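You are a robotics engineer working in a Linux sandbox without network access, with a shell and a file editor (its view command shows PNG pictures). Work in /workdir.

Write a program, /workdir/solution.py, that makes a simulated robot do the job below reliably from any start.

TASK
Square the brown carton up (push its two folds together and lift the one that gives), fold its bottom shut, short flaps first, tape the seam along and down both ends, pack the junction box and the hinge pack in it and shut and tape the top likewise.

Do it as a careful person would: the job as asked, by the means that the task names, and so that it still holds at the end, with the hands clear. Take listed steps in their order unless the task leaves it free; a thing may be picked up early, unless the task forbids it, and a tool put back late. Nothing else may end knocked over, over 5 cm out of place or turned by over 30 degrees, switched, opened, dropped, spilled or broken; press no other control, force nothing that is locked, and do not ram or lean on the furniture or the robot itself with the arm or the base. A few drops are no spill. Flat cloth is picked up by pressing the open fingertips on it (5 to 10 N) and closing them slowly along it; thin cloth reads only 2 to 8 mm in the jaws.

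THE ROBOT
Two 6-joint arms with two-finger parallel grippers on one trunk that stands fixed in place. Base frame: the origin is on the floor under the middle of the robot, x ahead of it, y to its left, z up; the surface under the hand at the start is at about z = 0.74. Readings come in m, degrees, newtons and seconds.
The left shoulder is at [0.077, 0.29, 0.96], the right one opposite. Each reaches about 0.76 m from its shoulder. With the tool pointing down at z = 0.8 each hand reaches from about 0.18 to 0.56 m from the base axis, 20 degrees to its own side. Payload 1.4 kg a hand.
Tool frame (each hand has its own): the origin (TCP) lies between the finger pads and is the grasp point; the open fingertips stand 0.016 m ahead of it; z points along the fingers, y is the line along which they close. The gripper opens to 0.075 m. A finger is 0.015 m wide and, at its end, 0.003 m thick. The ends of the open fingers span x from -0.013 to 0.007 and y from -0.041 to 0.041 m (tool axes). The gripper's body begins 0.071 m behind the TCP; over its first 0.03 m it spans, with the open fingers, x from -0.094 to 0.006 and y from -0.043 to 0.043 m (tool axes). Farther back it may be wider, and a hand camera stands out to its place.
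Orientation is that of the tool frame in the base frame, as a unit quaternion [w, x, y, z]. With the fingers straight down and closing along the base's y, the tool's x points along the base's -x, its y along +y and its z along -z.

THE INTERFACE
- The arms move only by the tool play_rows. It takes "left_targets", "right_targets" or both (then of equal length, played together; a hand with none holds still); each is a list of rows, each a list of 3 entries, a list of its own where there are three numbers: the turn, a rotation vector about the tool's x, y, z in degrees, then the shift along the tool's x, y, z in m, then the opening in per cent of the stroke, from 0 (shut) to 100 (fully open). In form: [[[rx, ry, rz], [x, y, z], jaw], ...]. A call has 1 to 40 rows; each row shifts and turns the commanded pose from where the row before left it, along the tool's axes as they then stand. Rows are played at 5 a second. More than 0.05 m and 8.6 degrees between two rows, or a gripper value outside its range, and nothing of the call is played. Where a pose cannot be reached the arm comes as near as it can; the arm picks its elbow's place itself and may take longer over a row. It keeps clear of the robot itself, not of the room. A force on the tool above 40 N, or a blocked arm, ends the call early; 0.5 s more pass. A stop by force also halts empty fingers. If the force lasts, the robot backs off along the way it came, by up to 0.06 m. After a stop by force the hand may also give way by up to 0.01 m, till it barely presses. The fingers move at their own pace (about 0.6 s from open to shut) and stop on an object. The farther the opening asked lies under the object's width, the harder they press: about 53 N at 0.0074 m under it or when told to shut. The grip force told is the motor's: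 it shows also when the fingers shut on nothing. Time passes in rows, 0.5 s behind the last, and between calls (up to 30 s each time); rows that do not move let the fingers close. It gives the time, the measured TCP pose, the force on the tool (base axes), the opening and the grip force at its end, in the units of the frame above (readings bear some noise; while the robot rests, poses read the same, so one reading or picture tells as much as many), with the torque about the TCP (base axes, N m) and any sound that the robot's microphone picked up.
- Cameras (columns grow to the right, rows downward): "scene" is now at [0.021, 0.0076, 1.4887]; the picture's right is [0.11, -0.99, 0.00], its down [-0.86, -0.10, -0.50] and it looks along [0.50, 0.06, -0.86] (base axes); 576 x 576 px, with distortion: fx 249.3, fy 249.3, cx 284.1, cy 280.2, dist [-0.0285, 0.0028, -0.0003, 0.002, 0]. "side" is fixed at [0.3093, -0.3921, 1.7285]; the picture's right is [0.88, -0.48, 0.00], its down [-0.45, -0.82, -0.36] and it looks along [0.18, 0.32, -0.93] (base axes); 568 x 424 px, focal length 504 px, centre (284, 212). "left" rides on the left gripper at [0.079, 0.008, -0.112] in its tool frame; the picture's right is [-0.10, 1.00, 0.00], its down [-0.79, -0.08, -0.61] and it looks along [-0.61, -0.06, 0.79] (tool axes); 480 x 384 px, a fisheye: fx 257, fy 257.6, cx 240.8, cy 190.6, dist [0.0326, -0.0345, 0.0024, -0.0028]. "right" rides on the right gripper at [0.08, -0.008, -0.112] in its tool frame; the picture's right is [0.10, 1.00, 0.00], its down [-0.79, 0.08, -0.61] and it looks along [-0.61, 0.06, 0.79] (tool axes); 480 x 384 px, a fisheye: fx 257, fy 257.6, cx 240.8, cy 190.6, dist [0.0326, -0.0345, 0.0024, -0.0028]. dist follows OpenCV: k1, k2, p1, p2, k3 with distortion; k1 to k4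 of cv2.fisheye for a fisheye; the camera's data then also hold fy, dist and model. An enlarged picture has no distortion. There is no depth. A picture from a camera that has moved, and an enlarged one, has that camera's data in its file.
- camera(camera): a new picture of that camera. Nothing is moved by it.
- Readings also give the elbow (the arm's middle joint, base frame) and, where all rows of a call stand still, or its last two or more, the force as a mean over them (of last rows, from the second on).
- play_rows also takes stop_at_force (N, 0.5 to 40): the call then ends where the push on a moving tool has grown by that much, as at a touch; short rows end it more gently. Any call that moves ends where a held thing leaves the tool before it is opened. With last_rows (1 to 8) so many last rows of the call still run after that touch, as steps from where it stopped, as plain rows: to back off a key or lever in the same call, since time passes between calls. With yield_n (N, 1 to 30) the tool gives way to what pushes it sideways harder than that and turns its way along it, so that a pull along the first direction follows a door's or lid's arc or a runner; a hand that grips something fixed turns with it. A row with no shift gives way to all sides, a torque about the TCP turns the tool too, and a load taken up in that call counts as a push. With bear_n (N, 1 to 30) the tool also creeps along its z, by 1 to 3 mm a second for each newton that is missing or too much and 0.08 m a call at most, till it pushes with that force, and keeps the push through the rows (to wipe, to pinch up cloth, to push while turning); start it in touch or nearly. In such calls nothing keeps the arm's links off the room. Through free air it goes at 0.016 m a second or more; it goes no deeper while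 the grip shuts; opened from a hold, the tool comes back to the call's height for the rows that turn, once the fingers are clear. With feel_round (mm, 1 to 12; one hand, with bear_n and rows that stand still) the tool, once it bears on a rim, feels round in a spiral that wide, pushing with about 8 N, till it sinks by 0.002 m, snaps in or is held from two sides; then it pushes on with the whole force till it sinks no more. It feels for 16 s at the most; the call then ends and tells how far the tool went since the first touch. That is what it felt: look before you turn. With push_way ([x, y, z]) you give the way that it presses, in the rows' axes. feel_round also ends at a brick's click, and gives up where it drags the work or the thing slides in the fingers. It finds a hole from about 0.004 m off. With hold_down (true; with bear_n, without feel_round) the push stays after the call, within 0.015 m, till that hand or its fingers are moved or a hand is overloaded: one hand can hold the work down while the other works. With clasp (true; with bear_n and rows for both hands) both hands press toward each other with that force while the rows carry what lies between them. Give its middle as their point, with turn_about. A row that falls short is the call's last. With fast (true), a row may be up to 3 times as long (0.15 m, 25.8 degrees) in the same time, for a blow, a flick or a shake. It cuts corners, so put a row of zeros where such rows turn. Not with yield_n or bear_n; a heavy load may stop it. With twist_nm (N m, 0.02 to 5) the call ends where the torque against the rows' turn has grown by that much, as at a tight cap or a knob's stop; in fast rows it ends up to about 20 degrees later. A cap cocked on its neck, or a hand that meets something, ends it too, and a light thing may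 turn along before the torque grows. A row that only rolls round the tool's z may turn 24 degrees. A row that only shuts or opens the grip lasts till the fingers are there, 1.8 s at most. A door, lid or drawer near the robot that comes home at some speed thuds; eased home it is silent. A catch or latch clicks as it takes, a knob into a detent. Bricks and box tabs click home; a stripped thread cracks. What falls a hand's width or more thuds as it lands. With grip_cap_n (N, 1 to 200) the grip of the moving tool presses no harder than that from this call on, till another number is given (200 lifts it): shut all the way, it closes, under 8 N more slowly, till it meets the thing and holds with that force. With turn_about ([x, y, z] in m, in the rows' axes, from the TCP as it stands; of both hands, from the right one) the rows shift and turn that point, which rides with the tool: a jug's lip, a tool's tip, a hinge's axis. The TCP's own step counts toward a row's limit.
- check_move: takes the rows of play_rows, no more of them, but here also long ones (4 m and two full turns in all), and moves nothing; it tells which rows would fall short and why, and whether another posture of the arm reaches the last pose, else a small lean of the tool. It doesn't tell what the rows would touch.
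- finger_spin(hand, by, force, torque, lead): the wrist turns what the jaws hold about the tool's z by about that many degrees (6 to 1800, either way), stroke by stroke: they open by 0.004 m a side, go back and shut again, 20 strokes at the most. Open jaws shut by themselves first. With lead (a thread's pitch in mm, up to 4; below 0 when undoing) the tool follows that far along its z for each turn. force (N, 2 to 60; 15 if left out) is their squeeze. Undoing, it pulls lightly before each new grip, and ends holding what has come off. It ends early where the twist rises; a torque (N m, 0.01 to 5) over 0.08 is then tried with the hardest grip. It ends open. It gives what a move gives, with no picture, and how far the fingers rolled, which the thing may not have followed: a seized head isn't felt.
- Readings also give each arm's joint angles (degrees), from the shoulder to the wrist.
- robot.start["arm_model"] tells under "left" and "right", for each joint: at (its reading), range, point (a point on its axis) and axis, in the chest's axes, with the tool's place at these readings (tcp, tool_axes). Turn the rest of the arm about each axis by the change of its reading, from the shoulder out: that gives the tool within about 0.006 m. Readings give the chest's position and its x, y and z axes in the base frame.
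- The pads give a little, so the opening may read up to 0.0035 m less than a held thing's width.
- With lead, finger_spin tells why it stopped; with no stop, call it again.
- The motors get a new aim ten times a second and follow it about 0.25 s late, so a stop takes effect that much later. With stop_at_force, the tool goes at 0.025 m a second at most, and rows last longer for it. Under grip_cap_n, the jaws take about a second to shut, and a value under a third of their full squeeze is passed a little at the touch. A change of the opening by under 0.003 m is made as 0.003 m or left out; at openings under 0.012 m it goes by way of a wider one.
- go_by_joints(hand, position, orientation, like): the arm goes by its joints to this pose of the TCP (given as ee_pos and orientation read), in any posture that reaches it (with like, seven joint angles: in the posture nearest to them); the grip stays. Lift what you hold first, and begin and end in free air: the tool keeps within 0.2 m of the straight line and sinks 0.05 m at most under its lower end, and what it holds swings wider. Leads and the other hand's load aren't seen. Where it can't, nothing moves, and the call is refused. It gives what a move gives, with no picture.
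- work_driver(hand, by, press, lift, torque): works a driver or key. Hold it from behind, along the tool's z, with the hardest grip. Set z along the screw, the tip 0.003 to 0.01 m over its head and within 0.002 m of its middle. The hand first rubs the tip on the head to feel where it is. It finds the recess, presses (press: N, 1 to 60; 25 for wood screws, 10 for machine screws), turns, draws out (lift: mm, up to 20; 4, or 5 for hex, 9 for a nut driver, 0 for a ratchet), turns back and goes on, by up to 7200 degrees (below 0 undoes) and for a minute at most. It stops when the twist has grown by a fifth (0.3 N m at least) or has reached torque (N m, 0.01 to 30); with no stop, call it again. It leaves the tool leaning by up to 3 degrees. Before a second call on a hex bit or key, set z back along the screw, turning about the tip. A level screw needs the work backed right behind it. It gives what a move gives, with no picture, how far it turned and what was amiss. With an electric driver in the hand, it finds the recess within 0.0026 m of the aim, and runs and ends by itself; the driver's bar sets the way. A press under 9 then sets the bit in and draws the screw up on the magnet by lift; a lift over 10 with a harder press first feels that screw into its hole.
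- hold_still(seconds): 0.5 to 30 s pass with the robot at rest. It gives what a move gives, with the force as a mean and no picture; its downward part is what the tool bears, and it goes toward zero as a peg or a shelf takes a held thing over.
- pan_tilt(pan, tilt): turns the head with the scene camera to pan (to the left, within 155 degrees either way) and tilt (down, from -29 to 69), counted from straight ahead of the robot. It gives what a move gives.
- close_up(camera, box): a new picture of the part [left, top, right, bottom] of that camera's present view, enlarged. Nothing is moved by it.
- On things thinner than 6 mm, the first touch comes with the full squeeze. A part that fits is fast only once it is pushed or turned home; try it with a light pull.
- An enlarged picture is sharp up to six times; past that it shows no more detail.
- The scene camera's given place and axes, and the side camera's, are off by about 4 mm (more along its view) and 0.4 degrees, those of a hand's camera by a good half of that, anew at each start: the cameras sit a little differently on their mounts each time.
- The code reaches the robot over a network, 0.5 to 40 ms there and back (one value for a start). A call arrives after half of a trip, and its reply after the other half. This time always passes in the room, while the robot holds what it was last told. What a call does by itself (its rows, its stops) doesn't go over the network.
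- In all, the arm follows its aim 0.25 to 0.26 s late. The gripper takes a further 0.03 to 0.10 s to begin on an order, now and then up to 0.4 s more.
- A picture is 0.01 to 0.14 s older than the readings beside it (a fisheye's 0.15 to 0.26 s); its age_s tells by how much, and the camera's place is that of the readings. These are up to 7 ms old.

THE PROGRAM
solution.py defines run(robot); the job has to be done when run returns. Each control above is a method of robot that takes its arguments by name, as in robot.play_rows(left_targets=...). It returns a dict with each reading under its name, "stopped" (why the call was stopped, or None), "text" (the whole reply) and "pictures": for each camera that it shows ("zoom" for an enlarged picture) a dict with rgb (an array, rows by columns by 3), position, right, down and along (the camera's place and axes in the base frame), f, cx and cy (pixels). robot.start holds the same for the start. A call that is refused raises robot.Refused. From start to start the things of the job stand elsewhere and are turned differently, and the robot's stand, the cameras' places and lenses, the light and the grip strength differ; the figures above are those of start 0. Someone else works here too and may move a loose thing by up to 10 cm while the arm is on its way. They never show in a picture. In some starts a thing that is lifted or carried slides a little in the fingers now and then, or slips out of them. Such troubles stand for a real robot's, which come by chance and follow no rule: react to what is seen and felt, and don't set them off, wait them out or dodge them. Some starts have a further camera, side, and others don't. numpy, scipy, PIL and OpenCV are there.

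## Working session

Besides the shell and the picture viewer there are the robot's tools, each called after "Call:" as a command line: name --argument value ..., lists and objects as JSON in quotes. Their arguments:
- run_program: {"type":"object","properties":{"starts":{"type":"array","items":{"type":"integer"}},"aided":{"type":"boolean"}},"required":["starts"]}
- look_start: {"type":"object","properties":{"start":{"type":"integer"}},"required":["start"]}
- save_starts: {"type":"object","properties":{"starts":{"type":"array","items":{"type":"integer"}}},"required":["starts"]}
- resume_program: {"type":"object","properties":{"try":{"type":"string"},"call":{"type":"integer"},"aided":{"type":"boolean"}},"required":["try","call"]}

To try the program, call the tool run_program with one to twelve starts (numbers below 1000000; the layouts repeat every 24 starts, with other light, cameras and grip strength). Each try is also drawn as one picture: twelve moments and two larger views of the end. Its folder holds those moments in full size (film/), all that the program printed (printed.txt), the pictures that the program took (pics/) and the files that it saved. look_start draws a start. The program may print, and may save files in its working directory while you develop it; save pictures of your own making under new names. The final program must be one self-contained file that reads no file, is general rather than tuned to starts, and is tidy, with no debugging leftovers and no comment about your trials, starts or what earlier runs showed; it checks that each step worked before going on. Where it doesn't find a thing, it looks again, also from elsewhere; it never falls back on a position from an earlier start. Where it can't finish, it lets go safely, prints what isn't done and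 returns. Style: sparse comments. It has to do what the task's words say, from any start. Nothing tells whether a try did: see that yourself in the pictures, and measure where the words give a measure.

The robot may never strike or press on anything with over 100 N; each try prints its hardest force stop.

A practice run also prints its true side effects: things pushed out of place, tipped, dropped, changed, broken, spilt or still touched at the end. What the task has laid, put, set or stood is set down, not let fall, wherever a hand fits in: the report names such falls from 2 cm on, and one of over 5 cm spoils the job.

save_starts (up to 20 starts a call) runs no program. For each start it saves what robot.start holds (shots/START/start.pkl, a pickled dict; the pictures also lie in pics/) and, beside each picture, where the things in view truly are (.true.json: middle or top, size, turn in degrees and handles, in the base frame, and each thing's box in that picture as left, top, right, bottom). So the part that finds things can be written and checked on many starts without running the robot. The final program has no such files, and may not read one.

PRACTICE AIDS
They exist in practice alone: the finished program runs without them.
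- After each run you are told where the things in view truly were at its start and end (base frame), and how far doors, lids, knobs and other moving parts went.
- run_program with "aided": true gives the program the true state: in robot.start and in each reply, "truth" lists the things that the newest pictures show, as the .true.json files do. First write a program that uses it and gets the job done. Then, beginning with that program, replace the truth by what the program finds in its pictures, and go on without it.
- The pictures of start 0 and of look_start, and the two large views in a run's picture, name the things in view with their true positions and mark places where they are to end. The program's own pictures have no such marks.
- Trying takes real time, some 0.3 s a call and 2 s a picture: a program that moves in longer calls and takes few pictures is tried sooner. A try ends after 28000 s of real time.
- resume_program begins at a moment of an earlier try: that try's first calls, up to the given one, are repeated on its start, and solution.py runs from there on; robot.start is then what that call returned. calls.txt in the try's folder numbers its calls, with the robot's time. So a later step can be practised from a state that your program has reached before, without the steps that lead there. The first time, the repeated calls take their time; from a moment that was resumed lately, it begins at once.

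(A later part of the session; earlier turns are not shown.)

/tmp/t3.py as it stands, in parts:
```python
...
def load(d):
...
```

```bash
cd /workdir && cat src/job.py src/bot.py src/box.py
```

```text
SIGN = {"left": 1, "right": -1}
PARK = {"left": pose((0.2, 0.47, 1.0), down(50, 10)), "right": pose((0.12, -0.5, 1.0), down(-70, 10))}
SURVEY = ((0.44, 0.12, -0.28, 0.92, 0, 15, 0), (0.33, 0.12, -0.22, 0.97, -20, 30, -20), (0.36, 0.3, -0.48, 0.9, -50, 20, -50),
          (0.48, 0.28, -0.44, 0.88, -85, 5, -85), (0.5, 0.24, -0.2, 0.95, -60, 45, -10), (0.44, 0.2, -0.08, 0.9, -95, 35, -80),
          (0.5, 0.14, -0.12, 0.88, -25, 40, -30), (0.42, -0.04, -0.34, 0.9, -10, 45, -75), (0.42, 0.07, -0.33, 0.9, 55, 20, -20))
GOODS = {"hinge pack": vec(0.085, 0.05, 0.034) / 2, "junction box": vec(0.102, 0.054, 0.042) / 2}
WHOLE = vec(0.52, -0.1, 0.74), 1.2
GUN_HEIGHT = 0.029
GUN_RED = [np.r_[CUBE * (0.0625, 0.012, 0.01), CUBE * (0.0625, 0.007, 0.015)] + X * 0.002,
           np.column_stack([*arc(0.036, np.arange(0, 360, 15)), np.zeros(24)]) + (0.126, 0.027, 0.025)]


def planar(x, z):
    return pose((x[0], x[1], z), rot(Z, x[2]))


def corners(solids):
    return [at(P, CUBE * half) for P, half in solids]


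class Job:
    def __init__(self, bot):
        self.bot, self.robot = bot, bot.robot
        self.z, self.things = 0.74, {}

    def move(self, jaws=None, rest=0, **goals):
        return self.bot.play(**{s: self.bot.swing(s, T) for s, T in goals.items()}, jaws=jaws, rest=rest)

    def zoom(self, point, size):
        u, v = project(self.scene, point)
        half = size / 2 * self.scene["f"] / ((point - self.scene["position"]) @ self.scene["along"])
        box = np.clip([u - half, v - half, u + half, v + half], 0, self.pixels).round().astype(int).tolist()
        cam = self.robot.close_up(camera="scene", box=box)["pictures"]["zoom"]
        return placed({k: cam[k] for k in ("rgb", "f", "cx", "cy")}, view(self.scene))

    def look(self, point, size):
        """An enlarged picture with masks of what stands on the bench in it."""
        cam = self.zoom(point, size)
        clear = 1 - cover(cam, corners([self.leaflet]))
        bench = cover(cam, [at(self.bench, (CUBE + (1, -1, 0)) * (0.3, 0.57, 0) + (0.005, -0.005, 0))])
        bench &= 1 - cover(cam, [part for s in SIDES for part in limbs(s, self.bot.hand(s), self.bot.opening(s))])
        return dict(cam, shade=shade(cam["rgb"]), bench=bench, **{k: mask * clear for k, mask in kinds(cam["rgb"], self.wood).items()})

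    def glance(self, side):
        mount, wood = self.eyes[side]
        cam = placed(dict(self.robot.camera(camera=side)["pictures"][side].items()), self.bot.hand(side) @ mount)
        return dict(cam, **kinds(cam["rgb"], wood))

    def chart(self, top):
        """Finds the bench's near left corner and the leaflet in the top view; gives where the bench is bare."""
        self.wood = commonest(tint(top[200:480, 300:900]))
        stuff = kinds(top, self.wood)
        front = front_edge(top, stuff, vec(0.55, -0.15, self.z))
        x, y, _ = np.moveaxis(at(inv(front), grid(self.z)), -1, 0)
        wooden = np.histogram(y, np.arange(0, 1, 0.005), weights=(1 - stuff["grey"] - stuff["blue"]) * (abs(x - 0.25) < 0.25))[0]
        end = 0.005 * np.argmax(wooden < 0.35 * wooden.max())
        self.bench, y = front @ pose(Y * end), y - end
        paper = cv2.morphologyEx(np.uint8(stuff["grey"] * (x > 0.2) * (x < 0.62) * (y < -0.02) * (y > -1.1)), cv2.MORPH_OPEN, np.ones((5, 5)))
        outline = max(cv2.findContours(paper, cv2.RETR_EXTERNAL, cv2.CHAIN_APPROX_SIMPLE)[0], key=cv2.contourArea)
        ring = [grid(self.z)[i, j] for (j, i), in cv2.approxPolyDP(cv2.convexHull(outline), 6, True)]
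        a, b = max(zip(ring, np.roll(ring, -1, 0)), key=lambda edge: edge[1][1] - edge[0][1])
        self.foot = pose((a + b) / 2, rot(Z, heading(b - a) - 90))
        self.leaflet = self.foot @ pose(R=rot(Y, 27)) @ pose((0.008, 0, 0.148)), vec(0.012, np.linalg.norm(b - a) / 2 + 0.005, 0.155)
        return (stuff["wood"] > 0) & (x > 0) & (y < 0)

    def survey(self):
        bot = self.bot
        self.move(**PARK)
        self.robot.pan_tilt(pan=-10, tilt=58)
        self.scene = dict(self.robot.camera(camera="scene")["pictures"]["scene"].items())
        self.pixels = len(self.scene["rgb"])
        cams = [self.scene] + [self.zoom(vec(0.52, y, self.z), 0.55) for y in (0.2, -0.48, -0.14)]
        top = mosaic(cams, self.z)
        bare = cv2.medianBlur(np.uint8(self.chart(top)), 9) > 0
        shots, slips = [], {s: [] for s in SIDES}
        for x, *ys, z, yaw, lean, toward in SURVEY:
            goals = {s: pose((x, y, z), down(SIGN[s] * yaw, lean, SIGN[s] * toward)) for s, y in zip(SIDES, ys)}
            near = max(0.05 - clearance(s, T, [self.leaflet], 0.075, bot.cargo[s]) for s, T in goals.items())
            self.move(rest=1, **{s: shifted(T, -X * max(near, 0) * 1.3) for s, T in goals.items()})
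            for s in SIDES:
                cam = dict(self.robot.camera(camera=s)["pictures"][s].items())
                q, mount = ik(s, bot.read(s))[0], inv(bot.read(s)) @ view(cam)
                guess = placed(cam, fk(s, q + np.mean(slips[s] or [0], 0)) @ mount)
                found = locate(guess, top, self.z, bare, (30 if slips[s] else 80, 8, 3))
                if found:
                    shots.append((s, q, mount, cam, *found[1:]))
                    slips[s].append(ik(s, view(found[0]) @ inv(mount))[0] - q)
        if min(map(len, slips.values())) < 3:
            raise Halt("the hand cameras do not make out the bench")
        doubt = [max(1, np.linalg.norm(logm(fk(s, np.mean(slips[s], 0))[:3, :3] @ FLANGE.T)) / 0.055) for s in SIDES]
        self.scene, self.z, bot.errors = calibrate(self.scene, self.z, shots, doubt)
        self.chart(mosaic([placed(cam, view(self.scene)) for cam in cams], self.z))
        self.scene.pop("rgb")
        print("calib", [len(s[4]) for s in shots], np.round(doubt, 1), "z", round(self.z, 4), [np.degrees(a[:6]).round(1) for a in bot.errors.values()]); self.shots = shots if hasattr(bot, "fake") else None
        bot.cmd = {s: bot.hand(s) for s in SIDES}
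        self.eyes = {s: (nudged(mount, bot.errors[s][18:]), np.median(tint(cam["rgb"])[tuple(np.int32(pixels).T[::-1])], 0))
                     for s, _, mount, cam, _, pixels in shots[::-1]}
        self.move(**PARK)
        cam = self.look(*WHOLE)
        self.G = self.find_gun(cam)[1]
        self.carton = self.find_flat(self.look(self.find_flat(cam)[:3, 3] - Z * 0.07, 0.5)), 2, np.zeros(8)
        for name in GOODS:
            self.things[name] = self.find_good(cam, name)[1:]
            self.good(name)
        self.gun_place = self.gun()

    def find_flat(self, cam):
        shapes = corners((pose(Z * (SHORT / 2 + BOARD)) @ P, half) for P, half in boards(2, np.zeros(8)))
        weight = cam["card"] - cam["wood"]
        _, x = seek(cam, lambda x: covered(cam, at(planar(x, self.z), shapes), weight), cam["card"], Z * self.z, 0.25, range(-180, 0, 15))
        slots = np.array([(-0.03, v, 0.011) for v in np.r_[0.055:0.11:0.005, -0.11:-0.055:0.005]])
        light = lambda x: np.min([sample(cam, at(planar(x, self.z), slots + X * u)[None])[0].mean() for u in np.arange(-0.004, 0.0041, 0.001)])
        return planar(min(x, x + (0, 0, 180), key=light), self.z + SHORT / 2 + BOARD)

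    def find_good(self, cam, name):
        """The junction box is a mirror: only its top differs from the bench."""
        others = cover(cam, corners((P, half + 0.002) for n, (P, half) in self.things.items() if n != name))
        pale, best = (cam["grey"] + cam["blue"]) * cam["bench"] * (1 - others), (0,)
        weight = pale - cam["wood"] - cam["card"] + (cam["blue"] if name == "hinge pack" else 0)
        for half in (GOODS[name], GOODS[name][[0, 2, 1]]):
            def score(x):
                box = at(planar(x, self.z + half[2]), CUBE * half)
                return cv2.mean(weight, cover(cam, [box if name == "hinge pack" else box[1::2]]))[0] + contrast(cam, box[[1, 3, 7, 5, 1]])
            value, x = seek(cam, score, pale * cam["blue"] if name == "hinge pack" else pale, Z * (self.z + 1.6 * half[2]), 0.07, range(0, 180, 15), 3)
            if value > best[0]:
                best = value, planar(x, self.z + half[2]), half
        return best

    def find_gun(self, cam):
        weight = cam["red"] - cam["wood"] - cam["tape"] - cam["card"]
        score = lambda x: covered(cam, [at(planar(x, self.z + GUN_HEIGHT), s) for s in GUN_RED], weight)
        value, x = seek(cam, score, cam["red"], vec(0.07, 0.012, self.z + 0.045), 0.2, range(-180, 180, 15))
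        return value / max(cam["red"].sum(), 500), planar(x, self.z + GUN_HEIGHT)

    def find_carton(self, cam, K, angle, flaps):
        weight, posture = cam["card"] - cam["wood"], pose(Z * K[2, 3], K[:3, :3])
        shapes = at(posture, corners(boards(angle, flaps)))
        score = lambda x, shapes: covered(cam, at(planar(x, 0), shapes), weight) / cam["f"] ** 2
        _, x = seek(cam, lambda x: score(x, shapes), cam["card"], shapes.mean((0, 1)), 0.22, range(-36, 37, 12))
        x = climb(lambda x: score(x, at(posture, corners(boards(x[3], flaps)))), np.r_[x, angle], vec(0.004, 0.004, 2, 4))[1]
        mask = cover(cam, at(planar(x, 0) @ posture, corners(boards(x[3], flaps))))
        seen = (cam["card"] * mask).sum()
        return (seen - (cam["wood"] * mask).sum()) / max((cam["card"] * (cam["bench"] | mask)).sum(), 0.4 * mask.sum(), 1), planar(x, 0) @ posture, x[3], flaps

    def search(self, name, find, point, size, enough):
        """Looks where the thing was, and failing that over the whole bench with the arms drawn aside."""
        found = find(self.look(point, size))
        if found[0] < enough or np.linalg.norm(found[1][:2, 3] - point[:2]) > size / 4:
            print("!! again", name, found[0])
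            if found[0] < enough:
                self.stand_back()
                found = find(self.look(*WHOLE))
            found = find(self.look(found[1][:3, 3], size * 1.2))
            if found[0] < enough * 0.8:
                raise Halt(f"the {name} is not to be seen")
        if found[0] < enough * 1.1: print(f"<{name} {found[0]:.2f}>", end=" ")
        return found[1:]

    def good(self, name):
        self.things[name] = self.search(name, lambda cam: self.find_good(cam, name), self.things[name][0][:3, 3], 0.32, 1.35)
        return self.things[name]

    def gun(self):
        self.G, = self.search("tape gun", self.find_gun, at(self.G, X * 0.06), 0.45, 0.75)
        return self.G

    def see(self, *beliefs):
        """The carton's pose, the angle of its walls and those of its flaps, in whichever believed posture fits best."""
        beliefs = beliefs or [self.carton]
        find = lambda cam: max((self.find_carton(cam, *belief) for belief in beliefs), key=lambda found: found[0])
        K, angle, flaps = self.search("carton", find, beliefs[0][0][:3, 3], 0.46, 0.85)
        if K[1, 0] > 0 and K[2, 1] > 0.7:
            K, flaps = K @ pose((0, 0, arc(SHORT, angle)[1] - SHORT), rot(Y, 180)), flaps[[2, 3, 0, 1, 6, 7, 4, 5]]
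        self.carton = K, angle, flaps
        return self.carton


import re
SIDES = ("left", "right")


def friction(q):
    weight = 0.92 * np.sin(q[1]) + 0.58 * np.cos(q[1] + q[2] - FORE_BEND) + 0.15 * np.cos(q[1:4].sum())
    return np.radians([0.28, 0.21 + abs(weight), 0.85, 1.0, 0.8, 0.8])


class Halt(Exception):
    pass


class Bot:
    def __init__(self, robot):
        self.robot = robot
        self.last = robot.start
        self.errors = {s: np.zeros(18) for s in SIDES}
        self.cmd = {s: self.hand(s) for s in SIDES}
        self.sent = {s: self.read(s) for s in SIDES}
        self.drag = {s: np.zeros(6) for s in SIDES}
        self.jaw = {s: 100.0 for s in SIDES}
        self.load = {s: (0.0, TIP) for s in SIDES}
        self.cargo = {s: np.zeros((0, 3)) for s in SIDES}

    def read(self, side):
        w, x, y, z = self.last[side + "_orientation"]
        return pose(self.last[side + "_ee_pos"], Rotation.from_quat([x, y, z, w]).as_matrix())

    def hand(self, side):
        return truer(side, ik(side, self.read(side))[0], self.errors[side])

    def opening(self, side):
        return self.last[side + "_opening"]

    def force(self, side):
        return vec(*self.last.get(side + "_mean force", self.last[side + "_force"]))

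    def line(self, side, *goals, speed=0.12, spin=35, start=None):
        path, A = [], self.cmd[side] if start is None else start
        for B in goals:
            n = int(np.ceil(max(np.linalg.norm(B[:3, 3] - A[:3, 3]) / (0.2 * speed),
                                np.degrees(np.linalg.norm(logm(A[:3, :3].T @ B[:3, :3]))) / (0.2 * spin), 1)))
            path += [blend(A, B, (i + 1) / n) for i in range(n)]
            A = B
        return path

    def swing(self, side, B, start=None):
        A = self.cmd[side] if start is None else start
        ends = ik(side, A)[0], ik(side, B)[0]
        path = np.array([fk(side, q) for q in np.linspace(*ends, 9)])
        steps = np.diff(path, axis=0)
        n = int(8 * max(np.linalg.norm(steps[:, :3, 3], axis=1).max() / 0.04, np.linalg.norm(steps[:, :3, :3], axis=(1, 2)).max() / 0.18))
        return [fk(side, q) for q in np.linspace(*ends, n + 2)[1:-1]] + [B]

    def play(self, left=None, right=None, jaws=None, rest=0, **options):
        """Follows the paths, leading each joint by its friction. False if the call was cut short."""
        paths = {s: list(p) for s, p in zip(SIDES, (left, right)) if p is not None}
        for s, value in (jaws or {}).items():
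            self.jaw[s] = float(value)
            paths.setdefault(s, [self.cmd[s]])
        state = {s: (self.cmd[s], self.sent[s], self.drag[s]) for s in paths}
        rows = []
        for i in range(max(map(len, paths.values())) + rest):
            new, parts = {}, 1
            for s, (aim, sent, drag) in state.items():
                T = paths[s][min(i, len(paths[s]) - 1)]
                q, margin = joints(s, T, self.errors[s])
                if margin < 0 and i == len(paths[s]) - 1:
                    print("!! limit", s, round(margin, 1), np.degrees(q).round(0))
                    if margin < -10: raise Halt("out of reach")
                drag = np.clip(drag + (q - joints(s, aim, self.errors[s])[0]) / 0.003, -1, 1)
                sag = levers(s, q, self.load[s][1])[:, 2] * self.load[s][0] / STIFF
                new[s] = T, fk(s, np.clip(q + sag + friction(q) * drag, LOW + 0.01, HIGH - 0.01)), drag
                D = inv(sent) @ new[s][1]
                parts = max(parts, int(np.linalg.norm(D[:3, 3]) / 0.049) + 1, int(np.linalg.norm(logm(D[:3, :3])) / 0.148) + 1)
            rows += [{s: (blend(state[s][0], new[s][0], k / parts), blend(state[s][1], new[s][1], k / parts), new[s][2]) for s in paths}
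                     for k in range(1, parts + 1)]
            state = new
        for first in range(0, len(rows), 40):
            chunk, args = rows[first:first + 40], {}
            for s in paths:
                sent = [self.sent[s]] + [row[s][1] for row in chunk]
                steps = [inv(P) @ Q for P, Q in zip(sent, sent[1:])]
                args[s + "_targets"] = [[np.degrees(logm(D[:3, :3])).tolist(), D[:3, 3].tolist(), self.jaw[s]] for D in steps]
            self.last = self.robot.play_rows(**args, **options)
            why = self.last["stopped"] or next((v for k, v in self.last.items() if "out of reach" in k), "")
            row = re.search(r"row (\d+)", why)
            for s in paths:
                self.cmd[s], self.sent[s], self.drag[s] = chunk[int(row.group(1)) - 1 if row else -1][s]
            if "now the measured" in why:
                for s in SIDES:
                    self.cmd[s], self.sent[s] = self.hand(s), self.read(s)
                    self.drag[s] = np.zeros(6)
            self.after()
            if why:
                print("!! stopped", why)
                return False
        return True

    def after(self):
        pass

    def go(self, side, *goals, jaw=None, speed=0.12, spin=35, **options):
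        return self.play(**{side: self.line(side, *goals, speed=speed, spin=spin)}, jaws=None if jaw is None else {side: jaw}, **options)

    def grip(self, side, jaw, **options):
        return self.play(jaws={side: jaw}, rest=2, **options)

    def settle(self, rounds=2, **goals):
        for _ in range(rounds):
            self.play(**{s: self.line(s, shifted(self.cmd[s], at(T, TIP) - at(self.hand(s), TIP))) for s, T in goals.items()}, rest=1)


LONG, SHORT, FLAP, BOARD = 0.2, 0.14, 0.0714, 0.0035
CREASES = (0.0456, 0.0418)
HEIGHT = CREASES[0] + BOARD / 2


def boards(angle, flaps):
    """The carton's walls, bottom flaps and top flaps as (pose, half sizes); x runs along a long wall, y from bottom to top."""
    c, s = arc(SHORT, angle)
    a, b = vec(-LONG - c, 0, -SHORT) / 2, vec(LONG - c, 0, -SHORT) / 2
    ring = [a, b, b + vec(c, 0, s), a + vec(c, 0, s), a]
    walls, lids = [], []
    for i in range(4):
        along = unit(ring[i + 1] - ring[i])
        W = pose((ring[i] + ring[i + 1]) / 2, frame(np.cross(along, Y), Y)) @ pose(-Z * BOARD / 2)
        walls.append((W, vec((LONG, SHORT)[i % 2] / 2, CREASES[i % 2], BOARD / 2)))
    for i, bend in enumerate(flaps):
        (W, half), end = walls[i % 4], 1 if i > 3 else -1
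        lids.append((W @ pose(Y * end * half[1], rot(X, end * bend)) @ pose(Y * end * FLAP / 2), vec(half[0] - 0.003, FLAP / 2, BOARD / 2)))
    return walls + lids


def upended(K, angle, flaps):
    """The same carton, its other end counted as the top."""
    return K @ pose(R=rot(Z, 180)), 180 - angle, flaps[[4, 7, 6, 5, 0, 3, 2, 1]]
```

```bash
cd /workdir && cat src/plan.py src/kin.py
```

```text
LIMB = 0.04
CUBE = np.array([(x, y, z) for x in (-1, 1) for y in (-1, 1) for z in (-1, 1)])
ATTITUDES = np.array([down(yaw, lean, toward) for lean in range(0, 95, 10)
                      for toward in np.linspace(-180, 180, 1 + round(30 * np.sin(np.radians(lean))), endpoint=False)
                      for yaw in range(-180, 180, 15)])


def hull(opening):
    """Points on the hand in tool axes, and the room that each should have."""
    points = []
    for s in (-1, 1):
        for d in (0.012, 0.027, 0.042, 0.058, 0.074):
            points += [(x, s * (opening / 2 + 0.003 + 0.31 * d), 0.016 - d) for x in np.linspace(0.006, -0.004 - 1.23 * d, 2 + int(d / 0.018))]
        points += [(x, s * y, z) for x in (-0.094, -0.06, -0.027, 0.006) for y in (0.015, 0.043) for z in (-0.073, -0.097)]
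        points += [(x, s * 0.018, z) for x in (0.035, 0.068, 0.1) for z in (-0.107, -0.137)]
    points += [(x - 0.044, y, z) for x, y in zip(*arc(0.034, np.arange(0, 360, 60))) for z in (-0.13, -0.165, -0.195)]
    points = np.array(points)
    return points, np.minimum(0.22 * np.hypot(points[:, 0], points[:, 2] - 0.016), 0.02)


def carried(T, points):
    return points @ np.swapaxes(T[..., :3, :3], -1, -2) + T[..., None, :3, 3]


def distance(points, solids):
    least = np.full(points.shape[:-1], np.inf)
    for P, half in solids:
        d = abs(at(inv(P), points)) - half
        least = np.minimum(least, np.linalg.norm(np.maximum(d, 0), axis=-1) + np.minimum(d.max(-1), 0))
    return least


def room(T, solids, opening=0.0):
    """The hand's clearance at poses T; 1 is ample, 0 is a touch."""
    points, need = hull(opening)
    return (distance(carried(T, points), solids) / need).min(-1)


def forearm(side, T):
    """The middles of balls of radius LIMB that fill the forearm and the wrist."""
    q = ik(side, T)[0]
    out = np.stack([np.cos(q[..., 0]), np.sin(q[..., 0]), 0 * q[..., 0]], -1)
    way = lambda pitch: out * np.cos(pitch)[..., None] - Z * np.sin(pitch)[..., None]
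    elbow = BASE[side] + 0.02 * out + UPPER * way(q[..., 1] - np.pi / 2)
    fore, pitch = FORE * way(q[..., 1] + q[..., 2] - FORE_BEND), q[..., 1:4].sum(-1)
    wrist = elbow + fore + WRIST * way(pitch)
    return np.stack([elbow + t * fore for t in (0.4, 0.6, 0.8, 1)] + [wrist, wrist + 0.045 * way(pitch - np.pi / 2)], -2)


def ease(side, T, solids, opening=0.0):
    score = ik(side, T)[1] / 18
    fine = score > 0
    score[fine] = np.min([score[fine], room(T[fine], solids, opening), (distance(forearm(side, T[fine]), solids).min(-1) - LIMB) / 0.02], 0)
    return score


def clearance(side, T, solids, opening, cargo):
    points = np.r_[hull(opening)[0], [TIP + Y * opening / 2, TIP - Y * opening / 2], cargo]
    return np.minimum(distance(carried(T, points), solids).min(-1), distance(forearm(side, T), solids).min(-1) - LIMB)


def tips(p, R, point=TIP):
    T = np.tile(np.eye(4), (len(R), 1, 1))
    T[:, :3, :3], T[:, :3, 3] = R, p - R @ point
    return T


def touch(p, normal, R):
    """The pose in which the shut fingertips touch a face at p."""
    return tip(p + normal * (abs(normal @ R) @ (0.006, 0.003, 0)), R)


def attitude(side, stations, opening=0.0, like=None, among=ATTITUDES):
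    """The one attitude of the tool that best serves all (tip place, solids) stations."""
    score = np.full(len(among), 1.0)
    for p, _ in stations:
        score = np.minimum(score, ik(side, tips(p, among))[1] / 18)
    for p, solids in stations:
        fine = score > min(0.3, score.max() - 0.01)
        score[fine] = np.minimum(score[fine], room(tips(p, among[fine]), solids, opening))
        score[~fine] -= 9
    best = np.argmax(score + (0 if like is None else 0.1 * np.einsum("nij,ij->n", among, like)))
    return among[best], score[best]


def reaching(side, R, *points):
    """The attitude R, leaned outward no more than it takes to reach the points."""
    axis = np.cross(points[0] - BASE[side], Z)
    return max((rot(axis, lean) @ R for lean in range(0, 40, 4)), key=lambda R: min(10, *(ik(side, tip(p, R))[1] for p in points)))


def body(T):
    return [(T @ pose((-0.044, 0, -0.12)), vec(0.05, 0.045, 0.07)), (T @ pose((-0.035, 0, -0.035)), vec(0.045, 0.06, 0.03))]


def limbs(side, T, opening):
    """Clouds of points whose hulls hold the arm and the hand."""
    points, balls = hull(opening)[0], forearm(side, T)
    x, y, z = points.T
    hand = [at(T, points[part]) for part in ((z > -0.08) & (y > 0), (z > -0.08) & (y < 0), (z < -0.06) & (x < 0.01), (z < -0.1) & (x > -0.02))]
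    elbow = 3 * balls[0] - 2 * balls[1]
    return [(np.array(part)[:, None] + CUBE * pad).reshape(-1, 3)
            for parts, pad in ((hand, 0.008), (([BASE[side], elbow], [elbow, balls[3]], balls[3:]), LIMB)) for part in parts]


import numpy as np
import cv2
from scipy.spatial.transform import Rotation
from scipy.optimize import least_squares, minimize

X, Y, Z = np.eye(3)
BASE = {"left": np.array([0.06, 0.3, 0.96]), "right": np.array([0.06, -0.3, 0.96])}
UPPER, FORE, FORE_BEND, WRIST = 0.264, np.hypot(0.245, 0.06), np.arctan2(0.06, 0.245), 0.074
REACH = UPPER + FORE - 0.006
TCP = np.array([0.044, 0.0, 0.1663])
LOW = np.radians([-148, -88, -66, -88, -88, -118])
HIGH = np.radians([148, 118, 85, 88, 88, 118])
AMID = np.array([0.4, 0, 0.1])
FLANGE = np.array([[0.0, 0, 1], [0, 1, 0], [-1, 0, 0]])


def vec(*a):
    return np.array(a, float)


def unit(v):
    v = np.asarray(v, float)
    return v / np.linalg.norm(v)


def expm(w):
    return cv2.Rodrigues(np.asarray(w, float))[0]


def logm(R):
    return Rotation.from_matrix(R).as_rotvec()


def rot(axis, deg):
    return expm(unit(axis) * np.radians(deg))


def pose(p=(0, 0, 0), R=None):
    T = np.eye(4)
    T[:3, 3] = p
    if R is not None:
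        T[:3, :3] = R
    return T


def inv(T):
    return pose(-T[:3, :3].T @ T[:3, 3], T[:3, :3].T)


def at(T, p):
    return np.asarray(p, float) @ T[:3, :3].T + T[:3, 3]


def heading(v):
    return np.degrees(np.arctan2(v[1], v[0]))


def shifted(T, d):
    return pose(T[:3, 3] + d, T[:3, :3])


def blend(A, B, t):
    R = A[:3, :3] @ expm(t * logm(A[:3, :3].T @ B[:3, :3]))
    return pose(A[:3, 3] + t * (B[:3, 3] - A[:3, 3]), R)


def frame(z, y):
    z = unit(z)
    x = unit(np.cross(y, z))
    return np.column_stack([x, np.cross(z, x), z])


def wrap(deg, period=360):
    return (deg + period / 2) % period - period / 2


def chain(side, q):
    """Joint origins, joint axes and the tool pose at joint angles q."""
    R = expm(Z * q[0])
    p = BASE[side]
    points, axes = [p], [Z]
    for step, axis, angle in (((0.02, 0, 0), Y, q[1]), ((0, 0, UPPER), Y, q[2]), ((0.245, 0, 0.06), Y, q[3]),
                              ((WRIST, 0, 0), -Z, q[4]), ((0, 0, 0), X, q[5])):
        p = p + R @ step
        points.append(p)
        axes.append(R @ axis)
        R = R @ expm(axis * angle)
    R = R @ FLANGE
    return np.array(points), np.array(axes), pose(p + R @ TCP, R)


def fk(side, q):
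    return chain(side, q)[2]


def ik(side, T):
    """Elbow-up joint angles for tool poses, and their least distance from a limit in degrees."""
    w = T[..., :3, 3] - T[..., :3, :3] @ TCP - BASE[side]
    yaw = np.arctan2(w[..., 1], w[..., 0])
    R, c, s = T[..., :3, :3] @ FLANGE.T, np.cos(yaw)[..., None], np.sin(yaw)[..., None]
    ahead, aside = c * R[..., 0, :] + s * R[..., 1, :], c * R[..., 1, :] - s * R[..., 0, :]
    pitch = (np.arctan2(-R[..., 2, 0], ahead[..., 0]) + np.pi / 2) % (2 * np.pi) - np.pi / 2
    swing = -np.arcsin(np.clip(aside[..., 0], -1, 1))
    roll = np.arctan2(-aside[..., 2], aside[..., 1])
    r = np.hypot(w[..., 0], w[..., 1]) - 0.02 - WRIST * np.cos(pitch)
    h = w[..., 2] + WRIST * np.sin(pitch)
    d = np.hypot(r, h)
    elbow = np.arccos(np.clip((np.minimum(d, REACH) ** 2 - UPPER ** 2 - FORE ** 2) / (2 * UPPER * FORE), -1, 1))
    q2 = np.arctan2(r, h) - np.arctan2(FORE * np.sin(elbow), UPPER + FORE * np.cos(elbow))
    q3 = elbow + FORE_BEND - np.pi / 2
    q = np.stack([yaw, q2, q3, pitch - q2 - q3, swing, roll], -1)
    off_trunk = np.maximum(BASE[side][0] + (r + 0.02) * np.cos(yaw) - 0.2, h - 0.02)
    return q, np.minimum(np.degrees(np.minimum(q - LOW, HIGH - q)).min(-1), np.minimum(REACH - d, off_trunk) * 500)


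STIFF = vec(75, 75, 75, 9, 9, 9)
TIP = vec(0, 0, 0.016)


def tip(p, R, point=TIP):
    return pose(p - R @ point, R)


def levers(side, q, point):
    points, axes, T = chain(side, q)
    return np.cross(axes, at(T, point) - points)


def pressing(side, T, force, point=TIP):
    """The command that makes the soft joints exert `force` at a tool point while the tool stays at T."""
    q = ik(side, T)[0]
    return fk(side, q + levers(side, q, point) @ force / STIFF)


def droop(q):
    return vec(0, 0, 0, 0.018 * np.cos(q[1:4].sum()), 0, 0)


def down(yaw=0, lean=0, toward=None):
    """The tool pointing down, its camera toward the robot at yaw 0, then leaned toward a heading."""
    return rot(rot(Z, yaw if toward is None else toward) @ Y, -lean) @ rot(Z, yaw) @ frame(-Z, Y)


def arc(radius, deg):
    return radius * np.cos(np.radians(deg)), radius * np.sin(np.radians(deg))
```

```bash
cd /workdir && cat src/eye.py | sed -n 1,218p
```

```text
def view(cam):
    return pose(cam["position"], frame(cam["along"], cam["down"]))


def placed(cam, T):
    return dict(cam, position=T[:3, 3], right=T[:3, 0], down=T[:3, 1], along=T[:3, 2])


def project(cam, P):
    x, y, z = np.moveaxis(at(inv(view(cam)), P), -1, 0)
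    if cam.get("model") == "fisheye":
        r = np.hypot(x, y) + 1e-12
        t = np.minimum(np.arctan2(r, z), 1.3)
        s = t * np.polyval([*cam["dist"][::-1], 1], t * t) / r
        x, y = x * s, y * s
    else:
        x, y = x / z, y / z
        if "dist" in cam:
            k1, k2, p1, p2, k3 = cam["dist"]
            r = x * x + y * y
            s = np.polyval([k3, k2, k1, 1], r)
            x, y = x * s + 2 * p1 * x * y + p2 * (r + 2 * x * x), y * s + p1 * (r + 2 * y * y) + 2 * p2 * x * y
    return np.stack([cam["cx"] + cam["f"] * x, cam["cy"] + cam.get("fy", cam["f"]) * y], -1) - 0.5


def sample(cam, P, image=None):
    """The picture's colours at a grid of points, and where it shows them."""
    uv = project(cam, P).astype(np.float32)
    image = cam["rgb"] if image is None else image
    h, w = image.shape[:2]
    seen = (uv[..., 0] > 1) & (uv[..., 0] < w - 2) & (uv[..., 1] > 1) & (uv[..., 1] < h - 2)
    if cam.get("model") == "fisheye":
        seen &= np.hypot(uv[..., 0] - cam["cx"], uv[..., 1] - cam["cy"]) < cam["f"]
    return cv2.remap(image, uv[..., 0], uv[..., 1], cv2.INTER_LINEAR, borderMode=cv2.BORDER_REPLICATE), seen


CELL = 0.00125
CORNER = vec(0.1, -0.85)


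def grid(z):
    x, y = np.meshgrid(CORNER[0] + CELL * np.arange(680), CORNER[1] + CELL * np.arange(1120), indexing="ij")
    return np.stack([x, y, np.full_like(x, z)], -1)


def mosaic(cams, z):
    G = grid(z)
    top = np.zeros(G.shape, np.uint8)
    for cam in cams:
        image, seen = sample(cam, G)
        top[seen] = image[seen]
    return top


def grain(rgb):
    g = np.log(rgb.astype(np.float32).sum(-1) + 20)
    return np.clip(cv2.GaussianBlur(g, (0, 0), 1.2) - cv2.GaussianBlur(g, (0, 0), 5), -0.08, 0.08)


def nudged(T, d):
    return pose(T[:3, 3] + d[:3], expm(d[3:6]) @ T[:3, :3])


def locate(cam, top, z, usable, reaches=(44, 8, 3)):
    """Matches a hand picture to the table's grain: the camera as it truly stands, table points and their pixels."""
    G, ref, half = grid(z), grain(top), 16
    for reach in reaches:
        image, seen = sample(cam, G)
        ray = G - cam["position"]
        seen &= np.linalg.norm(ray, axis=-1) < 2.2 * abs(ray[0, 0, 2])
        good = cv2.erode((seen & usable).astype(np.uint8), np.ones((2 * half, 2 * half), np.uint8))
        mine, m = grain(image), half + reach
        a, b = [], []
        for i in range(m, G.shape[0] - m, 14):
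            for j in range(m, G.shape[1] - m, 14):
                if not good[i, j]:
                    continue
                score = cv2.matchTemplate(ref[i - m:i + m + 1, j - m:j + m + 1], mine[i - half:i + half + 1, j - half:j + half + 1], cv2.TM_CCOEFF_NORMED)
                p, q = np.unravel_index(score.argmax(), score.shape)
                if score[p, q] > (0.55 if reach > 10 else 0.75) and 0 < p < 2 * reach and 0 < q < 2 * reach:
                    peak = [(s[2] - s[0]) / (4 * s[1] - 2 * s[0] - 2 * s[2] + 1e-9) for s in (score[p - 1:p + 2, q], score[p, q - 1:q + 2])]
                    a.append(G[i, j])
                    b.append(G[i, j] + CELL * vec(p - reach + peak[0], q - reach + peak[1], 0))
        if len(a) < 15:
            return None
        a, b = np.array(a), np.array(b)
        keep = cv2.findHomography(a[:, :2] * 1000, b[:, :2] * 1000, cv2.RANSAC, 3 if reach > 10 else 1.2)[1].ravel() > 0
        if keep.sum() < 15:
            return None
        points, pixels, V = b[keep], project(cam, a[keep]), view(cam)
        fit = least_squares(lambda d: np.r_[(project(placed(cam, nudged(V, d)), points) - pixels).ravel(), d[:3] * 50, d[3:] * 10], np.zeros(6), loss="soft_l1")
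        cam = placed(cam, nudged(V, fit.x))
    return cam, points, pixels


def truer(side, q, arm):
    """The tool's true pose at read joint angles; arm holds the joints' offsets and a shift and a warp of the wrist's place."""
    T = fk(side, q + arm[:6] + droop(q))
    return shifted(T, arm[6:9] + arm[9:18].reshape(3, 3) @ (at(T, -TCP) - BASE[side] - AMID))


def joints(side, T, arm):
    wrist = at(T, -TCP) - BASE[side] - AMID
    q, margin = ik(side, shifted(T, np.linalg.solve(np.eye(3) + arm[9:18].reshape(3, 3), wrist - arm[6:9]) - wrist))
    return q - arm[:6] - droop(q - arm[:6]), margin


def calibrate(scene, z, shots, doubt):
    """Fits the scene camera's place, the table's height, each arm's errors and its camera's mount to matched pictures."""
    arms = [np.r_[k * vec(0.012, 0.012, 0.02, 0.05, 0.04, 0.05), [0.003 * k * k] * 3, [0.006 * k * k] * 9, [0.002] * 3, [0.004] * 3] for k in doubt]
    spread = np.r_[[0.004] * 3, [0.007] * 3, 0.01, *arms, ([0.0008] * 3 + [0.003] * 3) * len(shots)]

    def errors(x, side, q, mount, cam, points, pixels):
        eye, some = scene["position"] + x[:3], slice(None, None, len(points) // 30 + 1)
        ray = (points[some] - scene["position"]) @ expm(x[3:6]).T
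        T = nudged(truer(side, q, x[7:]), x[31:]) @ nudged(mount, x[25:])
        return (project(placed(cam, T), eye + ray * (z + x[6] - eye[2]) / ray[:, 2:]) - pixels[some]).ravel() / 0.35

    x = np.zeros(len(spread))
    for n in range(5):
        H, g = np.diag(spread ** -2), x / spread ** 2
        for i, shot in enumerate(shots):
            mine = np.r_[:7, 7 + 24 * SIDES.index(shot[0]) + np.arange(24), 55 + 6 * i + np.arange(6)]
            r = errors(x[mine], *shot)
            J = np.array([errors(x[mine] + d, *shot) - r for d in np.eye(len(mine)) * 1e-6]) / 1e-6
            weighed = J / np.hypot(1, r / 3 * (n > 1))
            H[np.ix_(mine, mine)] += weighed @ J.T
            g[mine] += weighed @ r
        x -= np.linalg.solve(H, g)
    return placed(scene, nudged(view(scene), x)), z + x[6], dict(left=x[7:31], right=x[31:55])


TINTS = dict(wood=(0, 0), card=(0.045, 0.14), tape=(0.29, 0.62), red=(0.93, -0.03), grey=(-0.11, -0.125), blue=(-0.3, -0.38))


def tint(rgb):
    return -np.diff(np.log(cv2.GaussianBlur(rgb.astype(np.float32), (0, 0), 1.3) + 3))


def shade(rgb):
    return np.dstack([tint(rgb), np.log(cv2.GaussianBlur(rgb.sum(-1, dtype=np.float32), (0, 0), 0.8) + 20) / 5])


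def commonest(tints):
    tints = tints.reshape(-1, 2)
    mode = np.median(tints, 0)
    for _ in range(6):
        mode = np.median(tints[np.linalg.norm(tints - mode, axis=1) < 0.06], 0)
    return mode


def kinds(rgb, wood):
    """Masks of the stuffs in a picture, told by their tint against the bench's."""
    nearest = np.linalg.norm((tint(rgb) - wood)[..., None, :] - np.float32(list(TINTS.values())), axis=-1).argmin(-1)
    return {name: np.float32(nearest == i) for i, name in enumerate(TINTS)}


def front_edge(top, stuff, start):
    """The first long step along the bench's grain on the way from start to the robot; its x points into the bench."""
    bare = (cv2.erode(stuff["wood"], np.ones((25, 25))) > 0) & (grid(0)[..., 0] > start[0] - 0.1)
    dx, dy = np.gradient(grain(top))
    yaws = np.degrees(np.angle(((dx + 1j * dy)[bare] ** 2).sum())) / 2 + np.arange(-3, 3.1, 0.5)
    back, shades, steps = np.arange(0, 0.45, 0.002), np.dstack([shade(cv2.medianBlur(top, 9)), stuff["grey"]]), []
    lattice = np.stack(np.broadcast_arrays(-back[:, None], np.linspace(-0.4, 0.45, 120), 0), -1)
    for yaw in yaws:
        i, j = np.moveaxis(np.float32((at(pose(start, rot(Z, yaw)), lattice)[..., :2] - CORNER) / CELL), -1, 0)
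        strip = cv2.remap(shades, j, i, cv2.INTER_NEAREST)
        steps.append(np.percentile(np.linalg.norm((strip[6:] - strip[:-6])[..., :3], axis=-1) + 0.04 * strip[6:, :, 3], 30, axis=1))
    first = np.argmax(np.max(steps, 0) > 0.035)
    return pose(start, rot(Z, yaws[np.array(steps)[:, first:first + 3].sum(1).argmax()])) @ pose(-X * back[first + 6])


def cover(cam, shapes):
    mask = np.zeros(cam["rgb"].shape[:2], np.uint8)
    for points in shapes:
        cv2.fillConvexPoly(mask, cv2.convexHull(np.int32(project(cam, points) * 16)), 1, shift=4)
    return mask


def covered(cam, shapes, weight):
    mask = cover(cam, shapes)
    return cv2.mean(weight, mask)[0] * cv2.countNonZero(mask)


def contrast(cam, ring):
    """How plainly the picture changes across a chain of edges, from 0 to 1."""
    ends = project(cam, ring)
    along = np.diff(ends, axis=0)[:, None]
    across = along[..., ::-1] * (2, -2) / np.linalg.norm(along, axis=-1, keepdims=True)
    spots = ends[:-1, None] + along * np.linspace(0.05, 0.95, 20)[:, None]
    a, b = (cv2.remap(cam["shade"], np.float32(spots + k * across), None, cv2.INTER_LINEAR, borderMode=cv2.BORDER_REPLICATE) for k in (1, -1))
    return np.tanh(np.linalg.norm(a - b, axis=-1) / 0.15).mean()


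def lifted(cam, pixel, z):
    ray = view(cam)[:3, :3] @ ((pixel[0] + 0.5 - cam["cx"]) / cam["f"], (pixel[1] + 0.5 - cam["cy"]) / cam["f"], 1)
    return cam["position"] + ray * (z - cam["position"][2]) / ray[2]


def climb(score, x, steps):
    simplex = np.r_[np.zeros((1, len(x))), np.eye(len(x))]
    fit = minimize(lambda d: -score(x + d * steps), simplex[0], method="Nelder-Mead", options=dict(initial_simplex=simplex, xatol=0.03, fatol=np.inf))
    return -fit.fun, x + fit.x * steps


def seek(cam, score, clue, middle, size, yaws, tries=1):
    """The x, y and yaw with the best score, for a thing whose middle lies near the densest places of the clue."""
    wide = size * cam["f"] / 0.8
    density, starts = cv2.blur(cv2.blur(clue, (int(wide),) * 2, borderType=cv2.BORDER_CONSTANT), (int(wide / 2),) * 2), []
    for _ in range(tries):
        pixel = cv2.minMaxLoc(density)[3]
        cv2.circle(density, pixel, int(wide / 2), 0, -1)
        starts += [vec(*(lifted(cam, pixel, middle[2]) - rot(Z, yaw) @ middle)[:2], yaw) for yaw in yaws]
    steps = vec(0.012, 0.012, 8)
    best = max((climb(score, x, steps) for x in sorted(starts, key=score)[-3:]), key=lambda found: found[0])
    return climb(score, best[1], -steps / 3)
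```

```bash
cd /workdir && cut -c1-170 runs/102_start1/out.txt | sed -n 1,75p
```

```text
calib [280, 173, 296, 126, 229, 71, 239, 42, 261, 94, 71, 104, 91, 49, 54, 36, 205, 81] [1 1] z 0.7452 [array([ 0.8, -0.2, -0.6,  3.4,  1.3,  0.1]), array([ 0.4, -0.1, -0
spot [ 0.51   -0.01    0.7452]
grasp 1.12 0 (0, 12, 0)
44 taken K656,-190,815 ypr-9,0,0 a2 f0,0,0,0,0,0,0,0 L-205,241,-56 F0,0,2 o53
48 down L-228,502,-54 F0,0,0 o53
grasp 1.22 0 (0, 36, 0)
59 taken L-90,349,-64 F0,0,2 o49
63 down L-116,395,-63 F1,-2,0 o49
[70] see [ 0.65 -0.191] -10 err [-6 -1 4] [0 0 0] a 2/2 f [0 0 0 0]/[0 0 0 0]
slide 25 {'left': ([-0.14, 0.09], 25), 'right': ([0.0, -0.09], 25)}
[75] see [ 0.557 -0.108] -74 err [-5 -1 3] [0 0 0] a 1/2 f [0 0 0 0]/[0 0 0 0]
[76] see [ 0.557 -0.108] -74 err [-5 -2 3] [0 0 0] a 1/2 f [0 0 0 0]/[0 0 0 0]
slide 4 {'left': ([-0.14, -0.09], 4), 'right': ([0.1, -0.09], 4)}
[81] see [ 0.561 -0.09 ] -79 err [-5 -2 4] [0 0 0] a 1/2 f [0 0 0 0]/[0 0 0 0]
[82] see [ 0.561 -0.09 ] -79 err [-5 -2 4] [0 0 0] a 1/2 f [0 0 0 0]/[0 0 0 0]
84 table K566,-88,815 ypr-79,0,0 a2 L15,13,-63 F-2,2,16 o0 R59,-113,-47 F-8,-2,8 o75
lean 50 floor -0.0051
86 hook [11.7 -9.7] R59,-112,-47 F-19,-1,17 o74
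87 hook [14.8 -6.5] R58,-111,-52 F-23,-2,20 o75
88 hook [15.4 -5.1] R58,-110,-54 F-24,-3,20 o75
89 hook [14.5 -4.7] R59,-109,-53 F-29,-2,21 o75
!! stopped stopped in row 3 (right hand): the force on the tool passed its limit at 40 N (the readings are from after the stop); the commanded pose is now the measured on
90 hook [16.5 -6.5] R58,-112,-54 F-1,-1,-1 o75
!! stopped stopped in row 13 (right hand): the force on the tool passed its limit at 62 N (the readings are from after the stop); the commanded pose is now the measured o
91 pinch K602,-73,815 ypr-69,0,0 a2 R40,-149,-51 F0,1,-1 o13
95 lifted R-13,-138,49 F1,-1,-3 o0
96 lowered R23,-195,-24 F0,1,2 o0
98 free
[100] see [ 0.597 -0.076] -70 err [-6 -1 4] [0 0 0] a 2/2 f [0 0 0 0]/[0 0 0 0]
grasp 1.11 0 (0, 30, 0)
105 taken L-271,106,-65 F0,0,1 o49
109 down L-268,125,-65 F0,0,0 o49
[116] see [ 0.598 -0.076] -70 err [-6 -2 4] [0 0 0] a 2/2 f [0 0 0 0]/[0 0 0 0]
slide 6 {'left': ([-0.14, -0.09], 6), 'right': ([0.1, -0.09], 6)}
[121] see [ 0.598 -0.076] -70 err [-5 -2 4] [0 0 0] a 2/2 f [0 0 0 0]/[0 0 0 0]
[122] see [ 0.597 -0.076] -70 err [-5 -1 4] [0 0 0] a 2/2 f [0 0 0 0]/[0 0 0 0]
slide 6 {'left': ([-0.14, -0.09], 6), 'right': ([0.1, -0.09], 6)}
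[127] see [ 0.569 -0.062] -69 err [-5 -2 3] [0 0 0] a 1/2 f [0 0 0 0]/[0 0 0 0]
[128] see [ 0.569 -0.061] -69 err [-5 -2 3] [0 0 0] a 1/2 f [0 0 0 0]/[0 0 0 0]
130 table K574,-60,815 ypr-69,0,0 a2 L14,15,-62 F-2,1,14 o0 R59,-136,-50 F-21,0,26 o74
lean 50 floor -0.0062
!! stopped stopped in row 2 (right hand): the force on the tool passed its limit at 45 N (the readings are from after the stop); the commanded pose is now the measured on
132 hook [ 27.1 -33.6] R59,-136,-48 F-5,0,7 o75
!! stopped stopped in row 5 (right hand): the force on the tool passed its limit at 50 N (the readings are from after the stop); the commanded pose is now the measured on
133 hook [ 27.  -33.7] R59,-136,-48 F-4,1,6 o75
!! stopped stopped in row 5 (right hand): the force on the tool passed its limit at 51 N (the readings are from after the stop); the commanded pose is now the measured on
134 hook [ 27.1 -33.8] R59,-136,-48 F-4,2,6 o75
!! stopped stopped in row 5 (right hand): the force on the tool passed its limit at 49 N (the readings are from after the stop); the commanded pose is now the measured on
135 hook [ 26.8 -33.7] R58,-135,-49 F-4,0,4 o75
!! stopped stopped in row 6 (right hand): the force on the tool passed its limit at 46 N (the readings are from after the stop); the commanded pose is now the measured on
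136 hook [ 26.7 -33.7] R58,-135,-49 F-4,1,5 o75
137 pinch R44,43,-51 F-7,-2,4 o0
[140] see [ 0.57 -0.062] -69 err [-5 -2 4] [0 0 0] a 1/2 f [0 0 0 0]/[0 0 0 0]
[141] see [ 0.57 -0.062] -69 err [-5 -2 4] [0 0 0] a 1/2 f [0 0 0 0]/[0 0 0 0]
143 table L13,14,-62 F-2,2,15 o0 R58,-109,-44 F-8,-3,10 o75
lean 50 floor -0.0029
145 hook [-2.3  1.9] R56,-96,-40 F-2,0,2 o75
146 hook [-3.8  1.7] R56,-95,-38 F1,1,-3 o75
147 hook [-6.9  1.1] R56,-94,-36 F-1,1,-5 o75
148 hook [-11.    0.6] f0,0,-4,0,0,0,0,0 R56,-93,-32 F-1,0,-4 o75
149 hook [-20.    0.4] K579,-59,816 ypr-68,0,0 a2 f0,0,-8,0,0,0,0,0 R57,-93,-25 F-2,-1,-5 o75
150 pinch K590,-54,818 ypr-66,0,-4 a2 f0,0,-30,0,4,0,-3,-3 R55,-106,-29 F-3,-2,-5 o3
154 lifted K611,-30,878 ypr-66,0,-14 a51 f0,0,-11,1,1,0,-1,-1 R27,-114,53 F1,-2,-4 o3
155 lowered K605,-53,847 ypr-69,0,-19 a21 f0,0,-14,1,3,0,-1,-1 R48,-114,-6 F-1,-2,2 o3
157 free K586,-67,815 ypr-68,0,0 a16
[159] see [ 0.581 -0.067] -68 err [-6 -1 4] [0 0 0] a 16/16 f [0 0 0 0]/[ 1 0 -1 -1]
161 ready K589,-63,816 ypr-71,2,0 a10 L-165,-28,-77 F-4,3,3 o0 R142,-17,-41 F7,-2,-1 o49
163 top K543,40,815 ypr-70,0,0 a135 L-142,-21,-51 F2,-1,-2 o0 R42,-22,26 F0,-2,8 o50
164 free K566,-10,815 ypr-69,0,0 a92
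[166] see [ 0.561 -0.012] -69 err [-6 0 4] [0 0 0] a 91/91 f [ 1 0 -1 -1]/[ 1 1 -1 -1]
stand 0.12 right (0.025, -45, 1) -16.0
168 in R24,-91,83 F-4,-1,0 o49
169 raised K617,9,853 ypr-66,0,-22 a90 R25,-87,99 F-4,-2,-1 o49
170 pinch K621,11,859 ypr-68,1,-27 a90 R24,-95,82 F-5,-1,-1 o3
171 over K470,7,890 ypr-105,0,-63 a90 R30,-96,78 F0,0,-3 o3
```

```bash
cd /workdir && cat > /tmp/l.py <<'E'
import pickle,sys,numpy as np
np.set_printoptions(precision=1,suppress=True)
L=pickle.load(open(f'runs/{sys.argv[1]}/log.pkl','rb'))
a,b=int(sys.argv[2]),int(sys.argv[3])
for e in L:
    if a<=e['n']<=b:
        r=e['r']
        print(e['n'],*[f"{s[0]} {((np.array(r[s+'_ee_pos'])-np.array(e['sent'][s])[:3,3])*1000).round().astype(int)} F{np.round(r[s+'_force']).astype(int)}" for s in ('left','right')], (r['stopped'] or '')[100:400])
E
python3 /tmp/l.py 102_start1 83 143 | sed 's/  */ /g'
```

```text
83 l [-2 7 -2] F[-4 3 1] r [1 1 2] F[ 0 -1 2] 
84 l [ 60 -49 127] F[-2 2 16] r [-9 -6 0] F[-8 -2 8] 
85 l [ 60 -49 127] F[-2 2 16] r [-7 -5 -9] F[-4 0 2] 
86 l [ 60 -49 127] F[-2 0 15] r [-14 -6 3] F[-19 -1 17] 
87 l [ 60 -49 127] F[-3 2 15] r [-26 -9 -7] F[-23 -2 20] 
88 l [ 60 -49 127] F[-1 2 15] r [-38 -11 -20] F[-24 -3 20] 
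89 l [ 60 -49 127] F[ 0 1 15] r [-52 -14 -38] F[-29 -2 21] 
90 l [0 0 0] F[-1 1 3] r [0 0 0] F[-1 -1 -1] after the stop); the commanded pose is now the measured one
91 l [0 0 0] F[0 0 0] r [0 0 0] F[ 0 1 -1] m after the stop); the commanded pose is now the measured one
92 l [ 0 -3 -4] F[ 5 -1 -2] r [-20 -8 -16] F[1 1 0] 
93 l [ 4 -10 -3] F[ 3 -2 -1] r [-20 -8 -16] F[0 0 0] 
94 l [ 4 -8 19] F[-1 0 4] r [-20 -8 -16] F[0 0 0] 
95 l [ 4 -8 19] F[-1 0 4] r [-13 -6 -35] F[ 0 -1 -2] 
96 l [ 4 -8 19] F[0 0 5] r [-19 -6 -9] F[0 1 2] 
97 l [ 4 -8 19] F[ 0 -1 5] r [-18 -6 -9] F[0 0 2] 
98 l [ -3 -4 -12] F[-1 0 -2] r [-17 -5 -12] F[ 3 1 -2] 
99 l [ 6 -4 5] F[ 1 -1 1] r [ 4 4 -6] F[ 0 1 -1] 
102 l [-8 -5 -1] F[-4 1 0] r [ 3 4 -6] F[ 0 1 -1] 
104 l [ 5 -7 13] F[0 0 1] r [ 3 4 -6] F[ 2 0 -1] 
105 l [ 6 -5 11] F[1 0 2] r [ 3 4 -6] F[1 0 0] 
106 l [-12 0 -36] F[ 1 0 -3] r [ 3 4 -6] F[ 2 1 -1] 
107 l [-6 -3 -7] F[-5 1 -4] r [ 3 4 -6] F[2 0 0] 
108 l [-9 -3 -4] F[ 0 0 -2] r [ 3 4 -6] F[ 0 0 -1] 
109 l [-3 -3 5] F[0 0 0] r [ 3 4 -6] F[ 0 0 -1] 
110 l [ 5 -5 12] F[-2 0 2] r [ 3 4 -6] F[ 1 0 -2] 
111 l [ 2 -4 -13] F[ 6 -2 -2] r [ 3 4 -6] F[ 1 -1 -1] 
112 l [ -2 -3 -17] F[-1 1 -2] r [ 3 4 -6] F[ 1 0 -1] 
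113 l [ -5 -3 -19] F[ 1 0 -1] r [ 3 4 -6] F[ 1 1 -1] 
114 l [ 6 5 -1] F[2 1 1] r [ 3 4 -6] F[ 1 0 -1] 
117 l [-5 1 5] F[-2 2 1] r [-28 -10 -20] F[-4 -2 1] 
118 l [ 33 -28 15] F[ 5 -4 2] r [ 33 -16 7] F[ 6 -1 4] 
119 l [ -1 2 -11] F[ 0 0 -1] r [-22 -9 -26] F[ 0 0 -2] 
120 l [ 7 -2 4] F[ 1 -2 1] r [6 3 4] F[2 0 2] 
123 l [-6 6 1] F[-3 1 1] r [-29 -11 -24] F[-3 -1 0] 
124 l [ 34 -32 21] F[ 4 -3 6] r [ 37 -17 7] F[ 8 -2 5] 
125 l [ -1 2 -11] F[ 0 -1 -1] r [-22 -7 -26] F[ 0 -1 -2] 
126 l [5 0 2] F[ 1 -2 0] r [6 5 3] F[1 0 2] 
129 l [-2 5 1] F[-5 3 1] r [-20 -9 -15] F[0 0 2] 
130 l [ 75 -57 118] F[-2 1 14] r [-29 -15 -3] F[-21 0 26] 
131 l [ 75 -57 118] F[-3 2 14] r [-28 -14 -3] F[-21 0 25] 
132 l [0 0 0] F[-2 0 2] r [0 0 0] F[-5 0 7] after the stop); the commanded pose is now the measured one
133 l [0 0 0] F[0 1 1] r [0 0 0] F[-4 1 6] after the stop); the commanded pose is now the measured one
134 l [0 0 0] F[-1 0 0] r [0 0 0] F[-4 2 6] after the stop); the commanded pose is now the measured one
135 l [0 0 0] F[-1 1 0] r [0 0 0] F[-4 0 4] after the stop); the commanded pose is now the measured one
136 l [0 0 0] F[-1 0 0] r [0 0 0] F[-4 1 5] after the stop); the commanded pose is now the measured one
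137 l [ 9 10 0] F[ 0 1 -1] r [-5 7 6] F[-6 -2 4] 
138 l [ 6 21 -44] F[ 5 0 -8] r [ 1 15 18] F[-8 -2 5] 
139 l [ 4 -5 4] F[ 1 -1 2] r [ 7 -8 0] F[1 0 1] 
142 l [-2 7 1] F[-5 2 1] r [2 0 3] F[0 0 1] 
143 l [ 73 -56 118] F[-2 2 15] r [-5 -6 3] F[-8 -3 10] 
```

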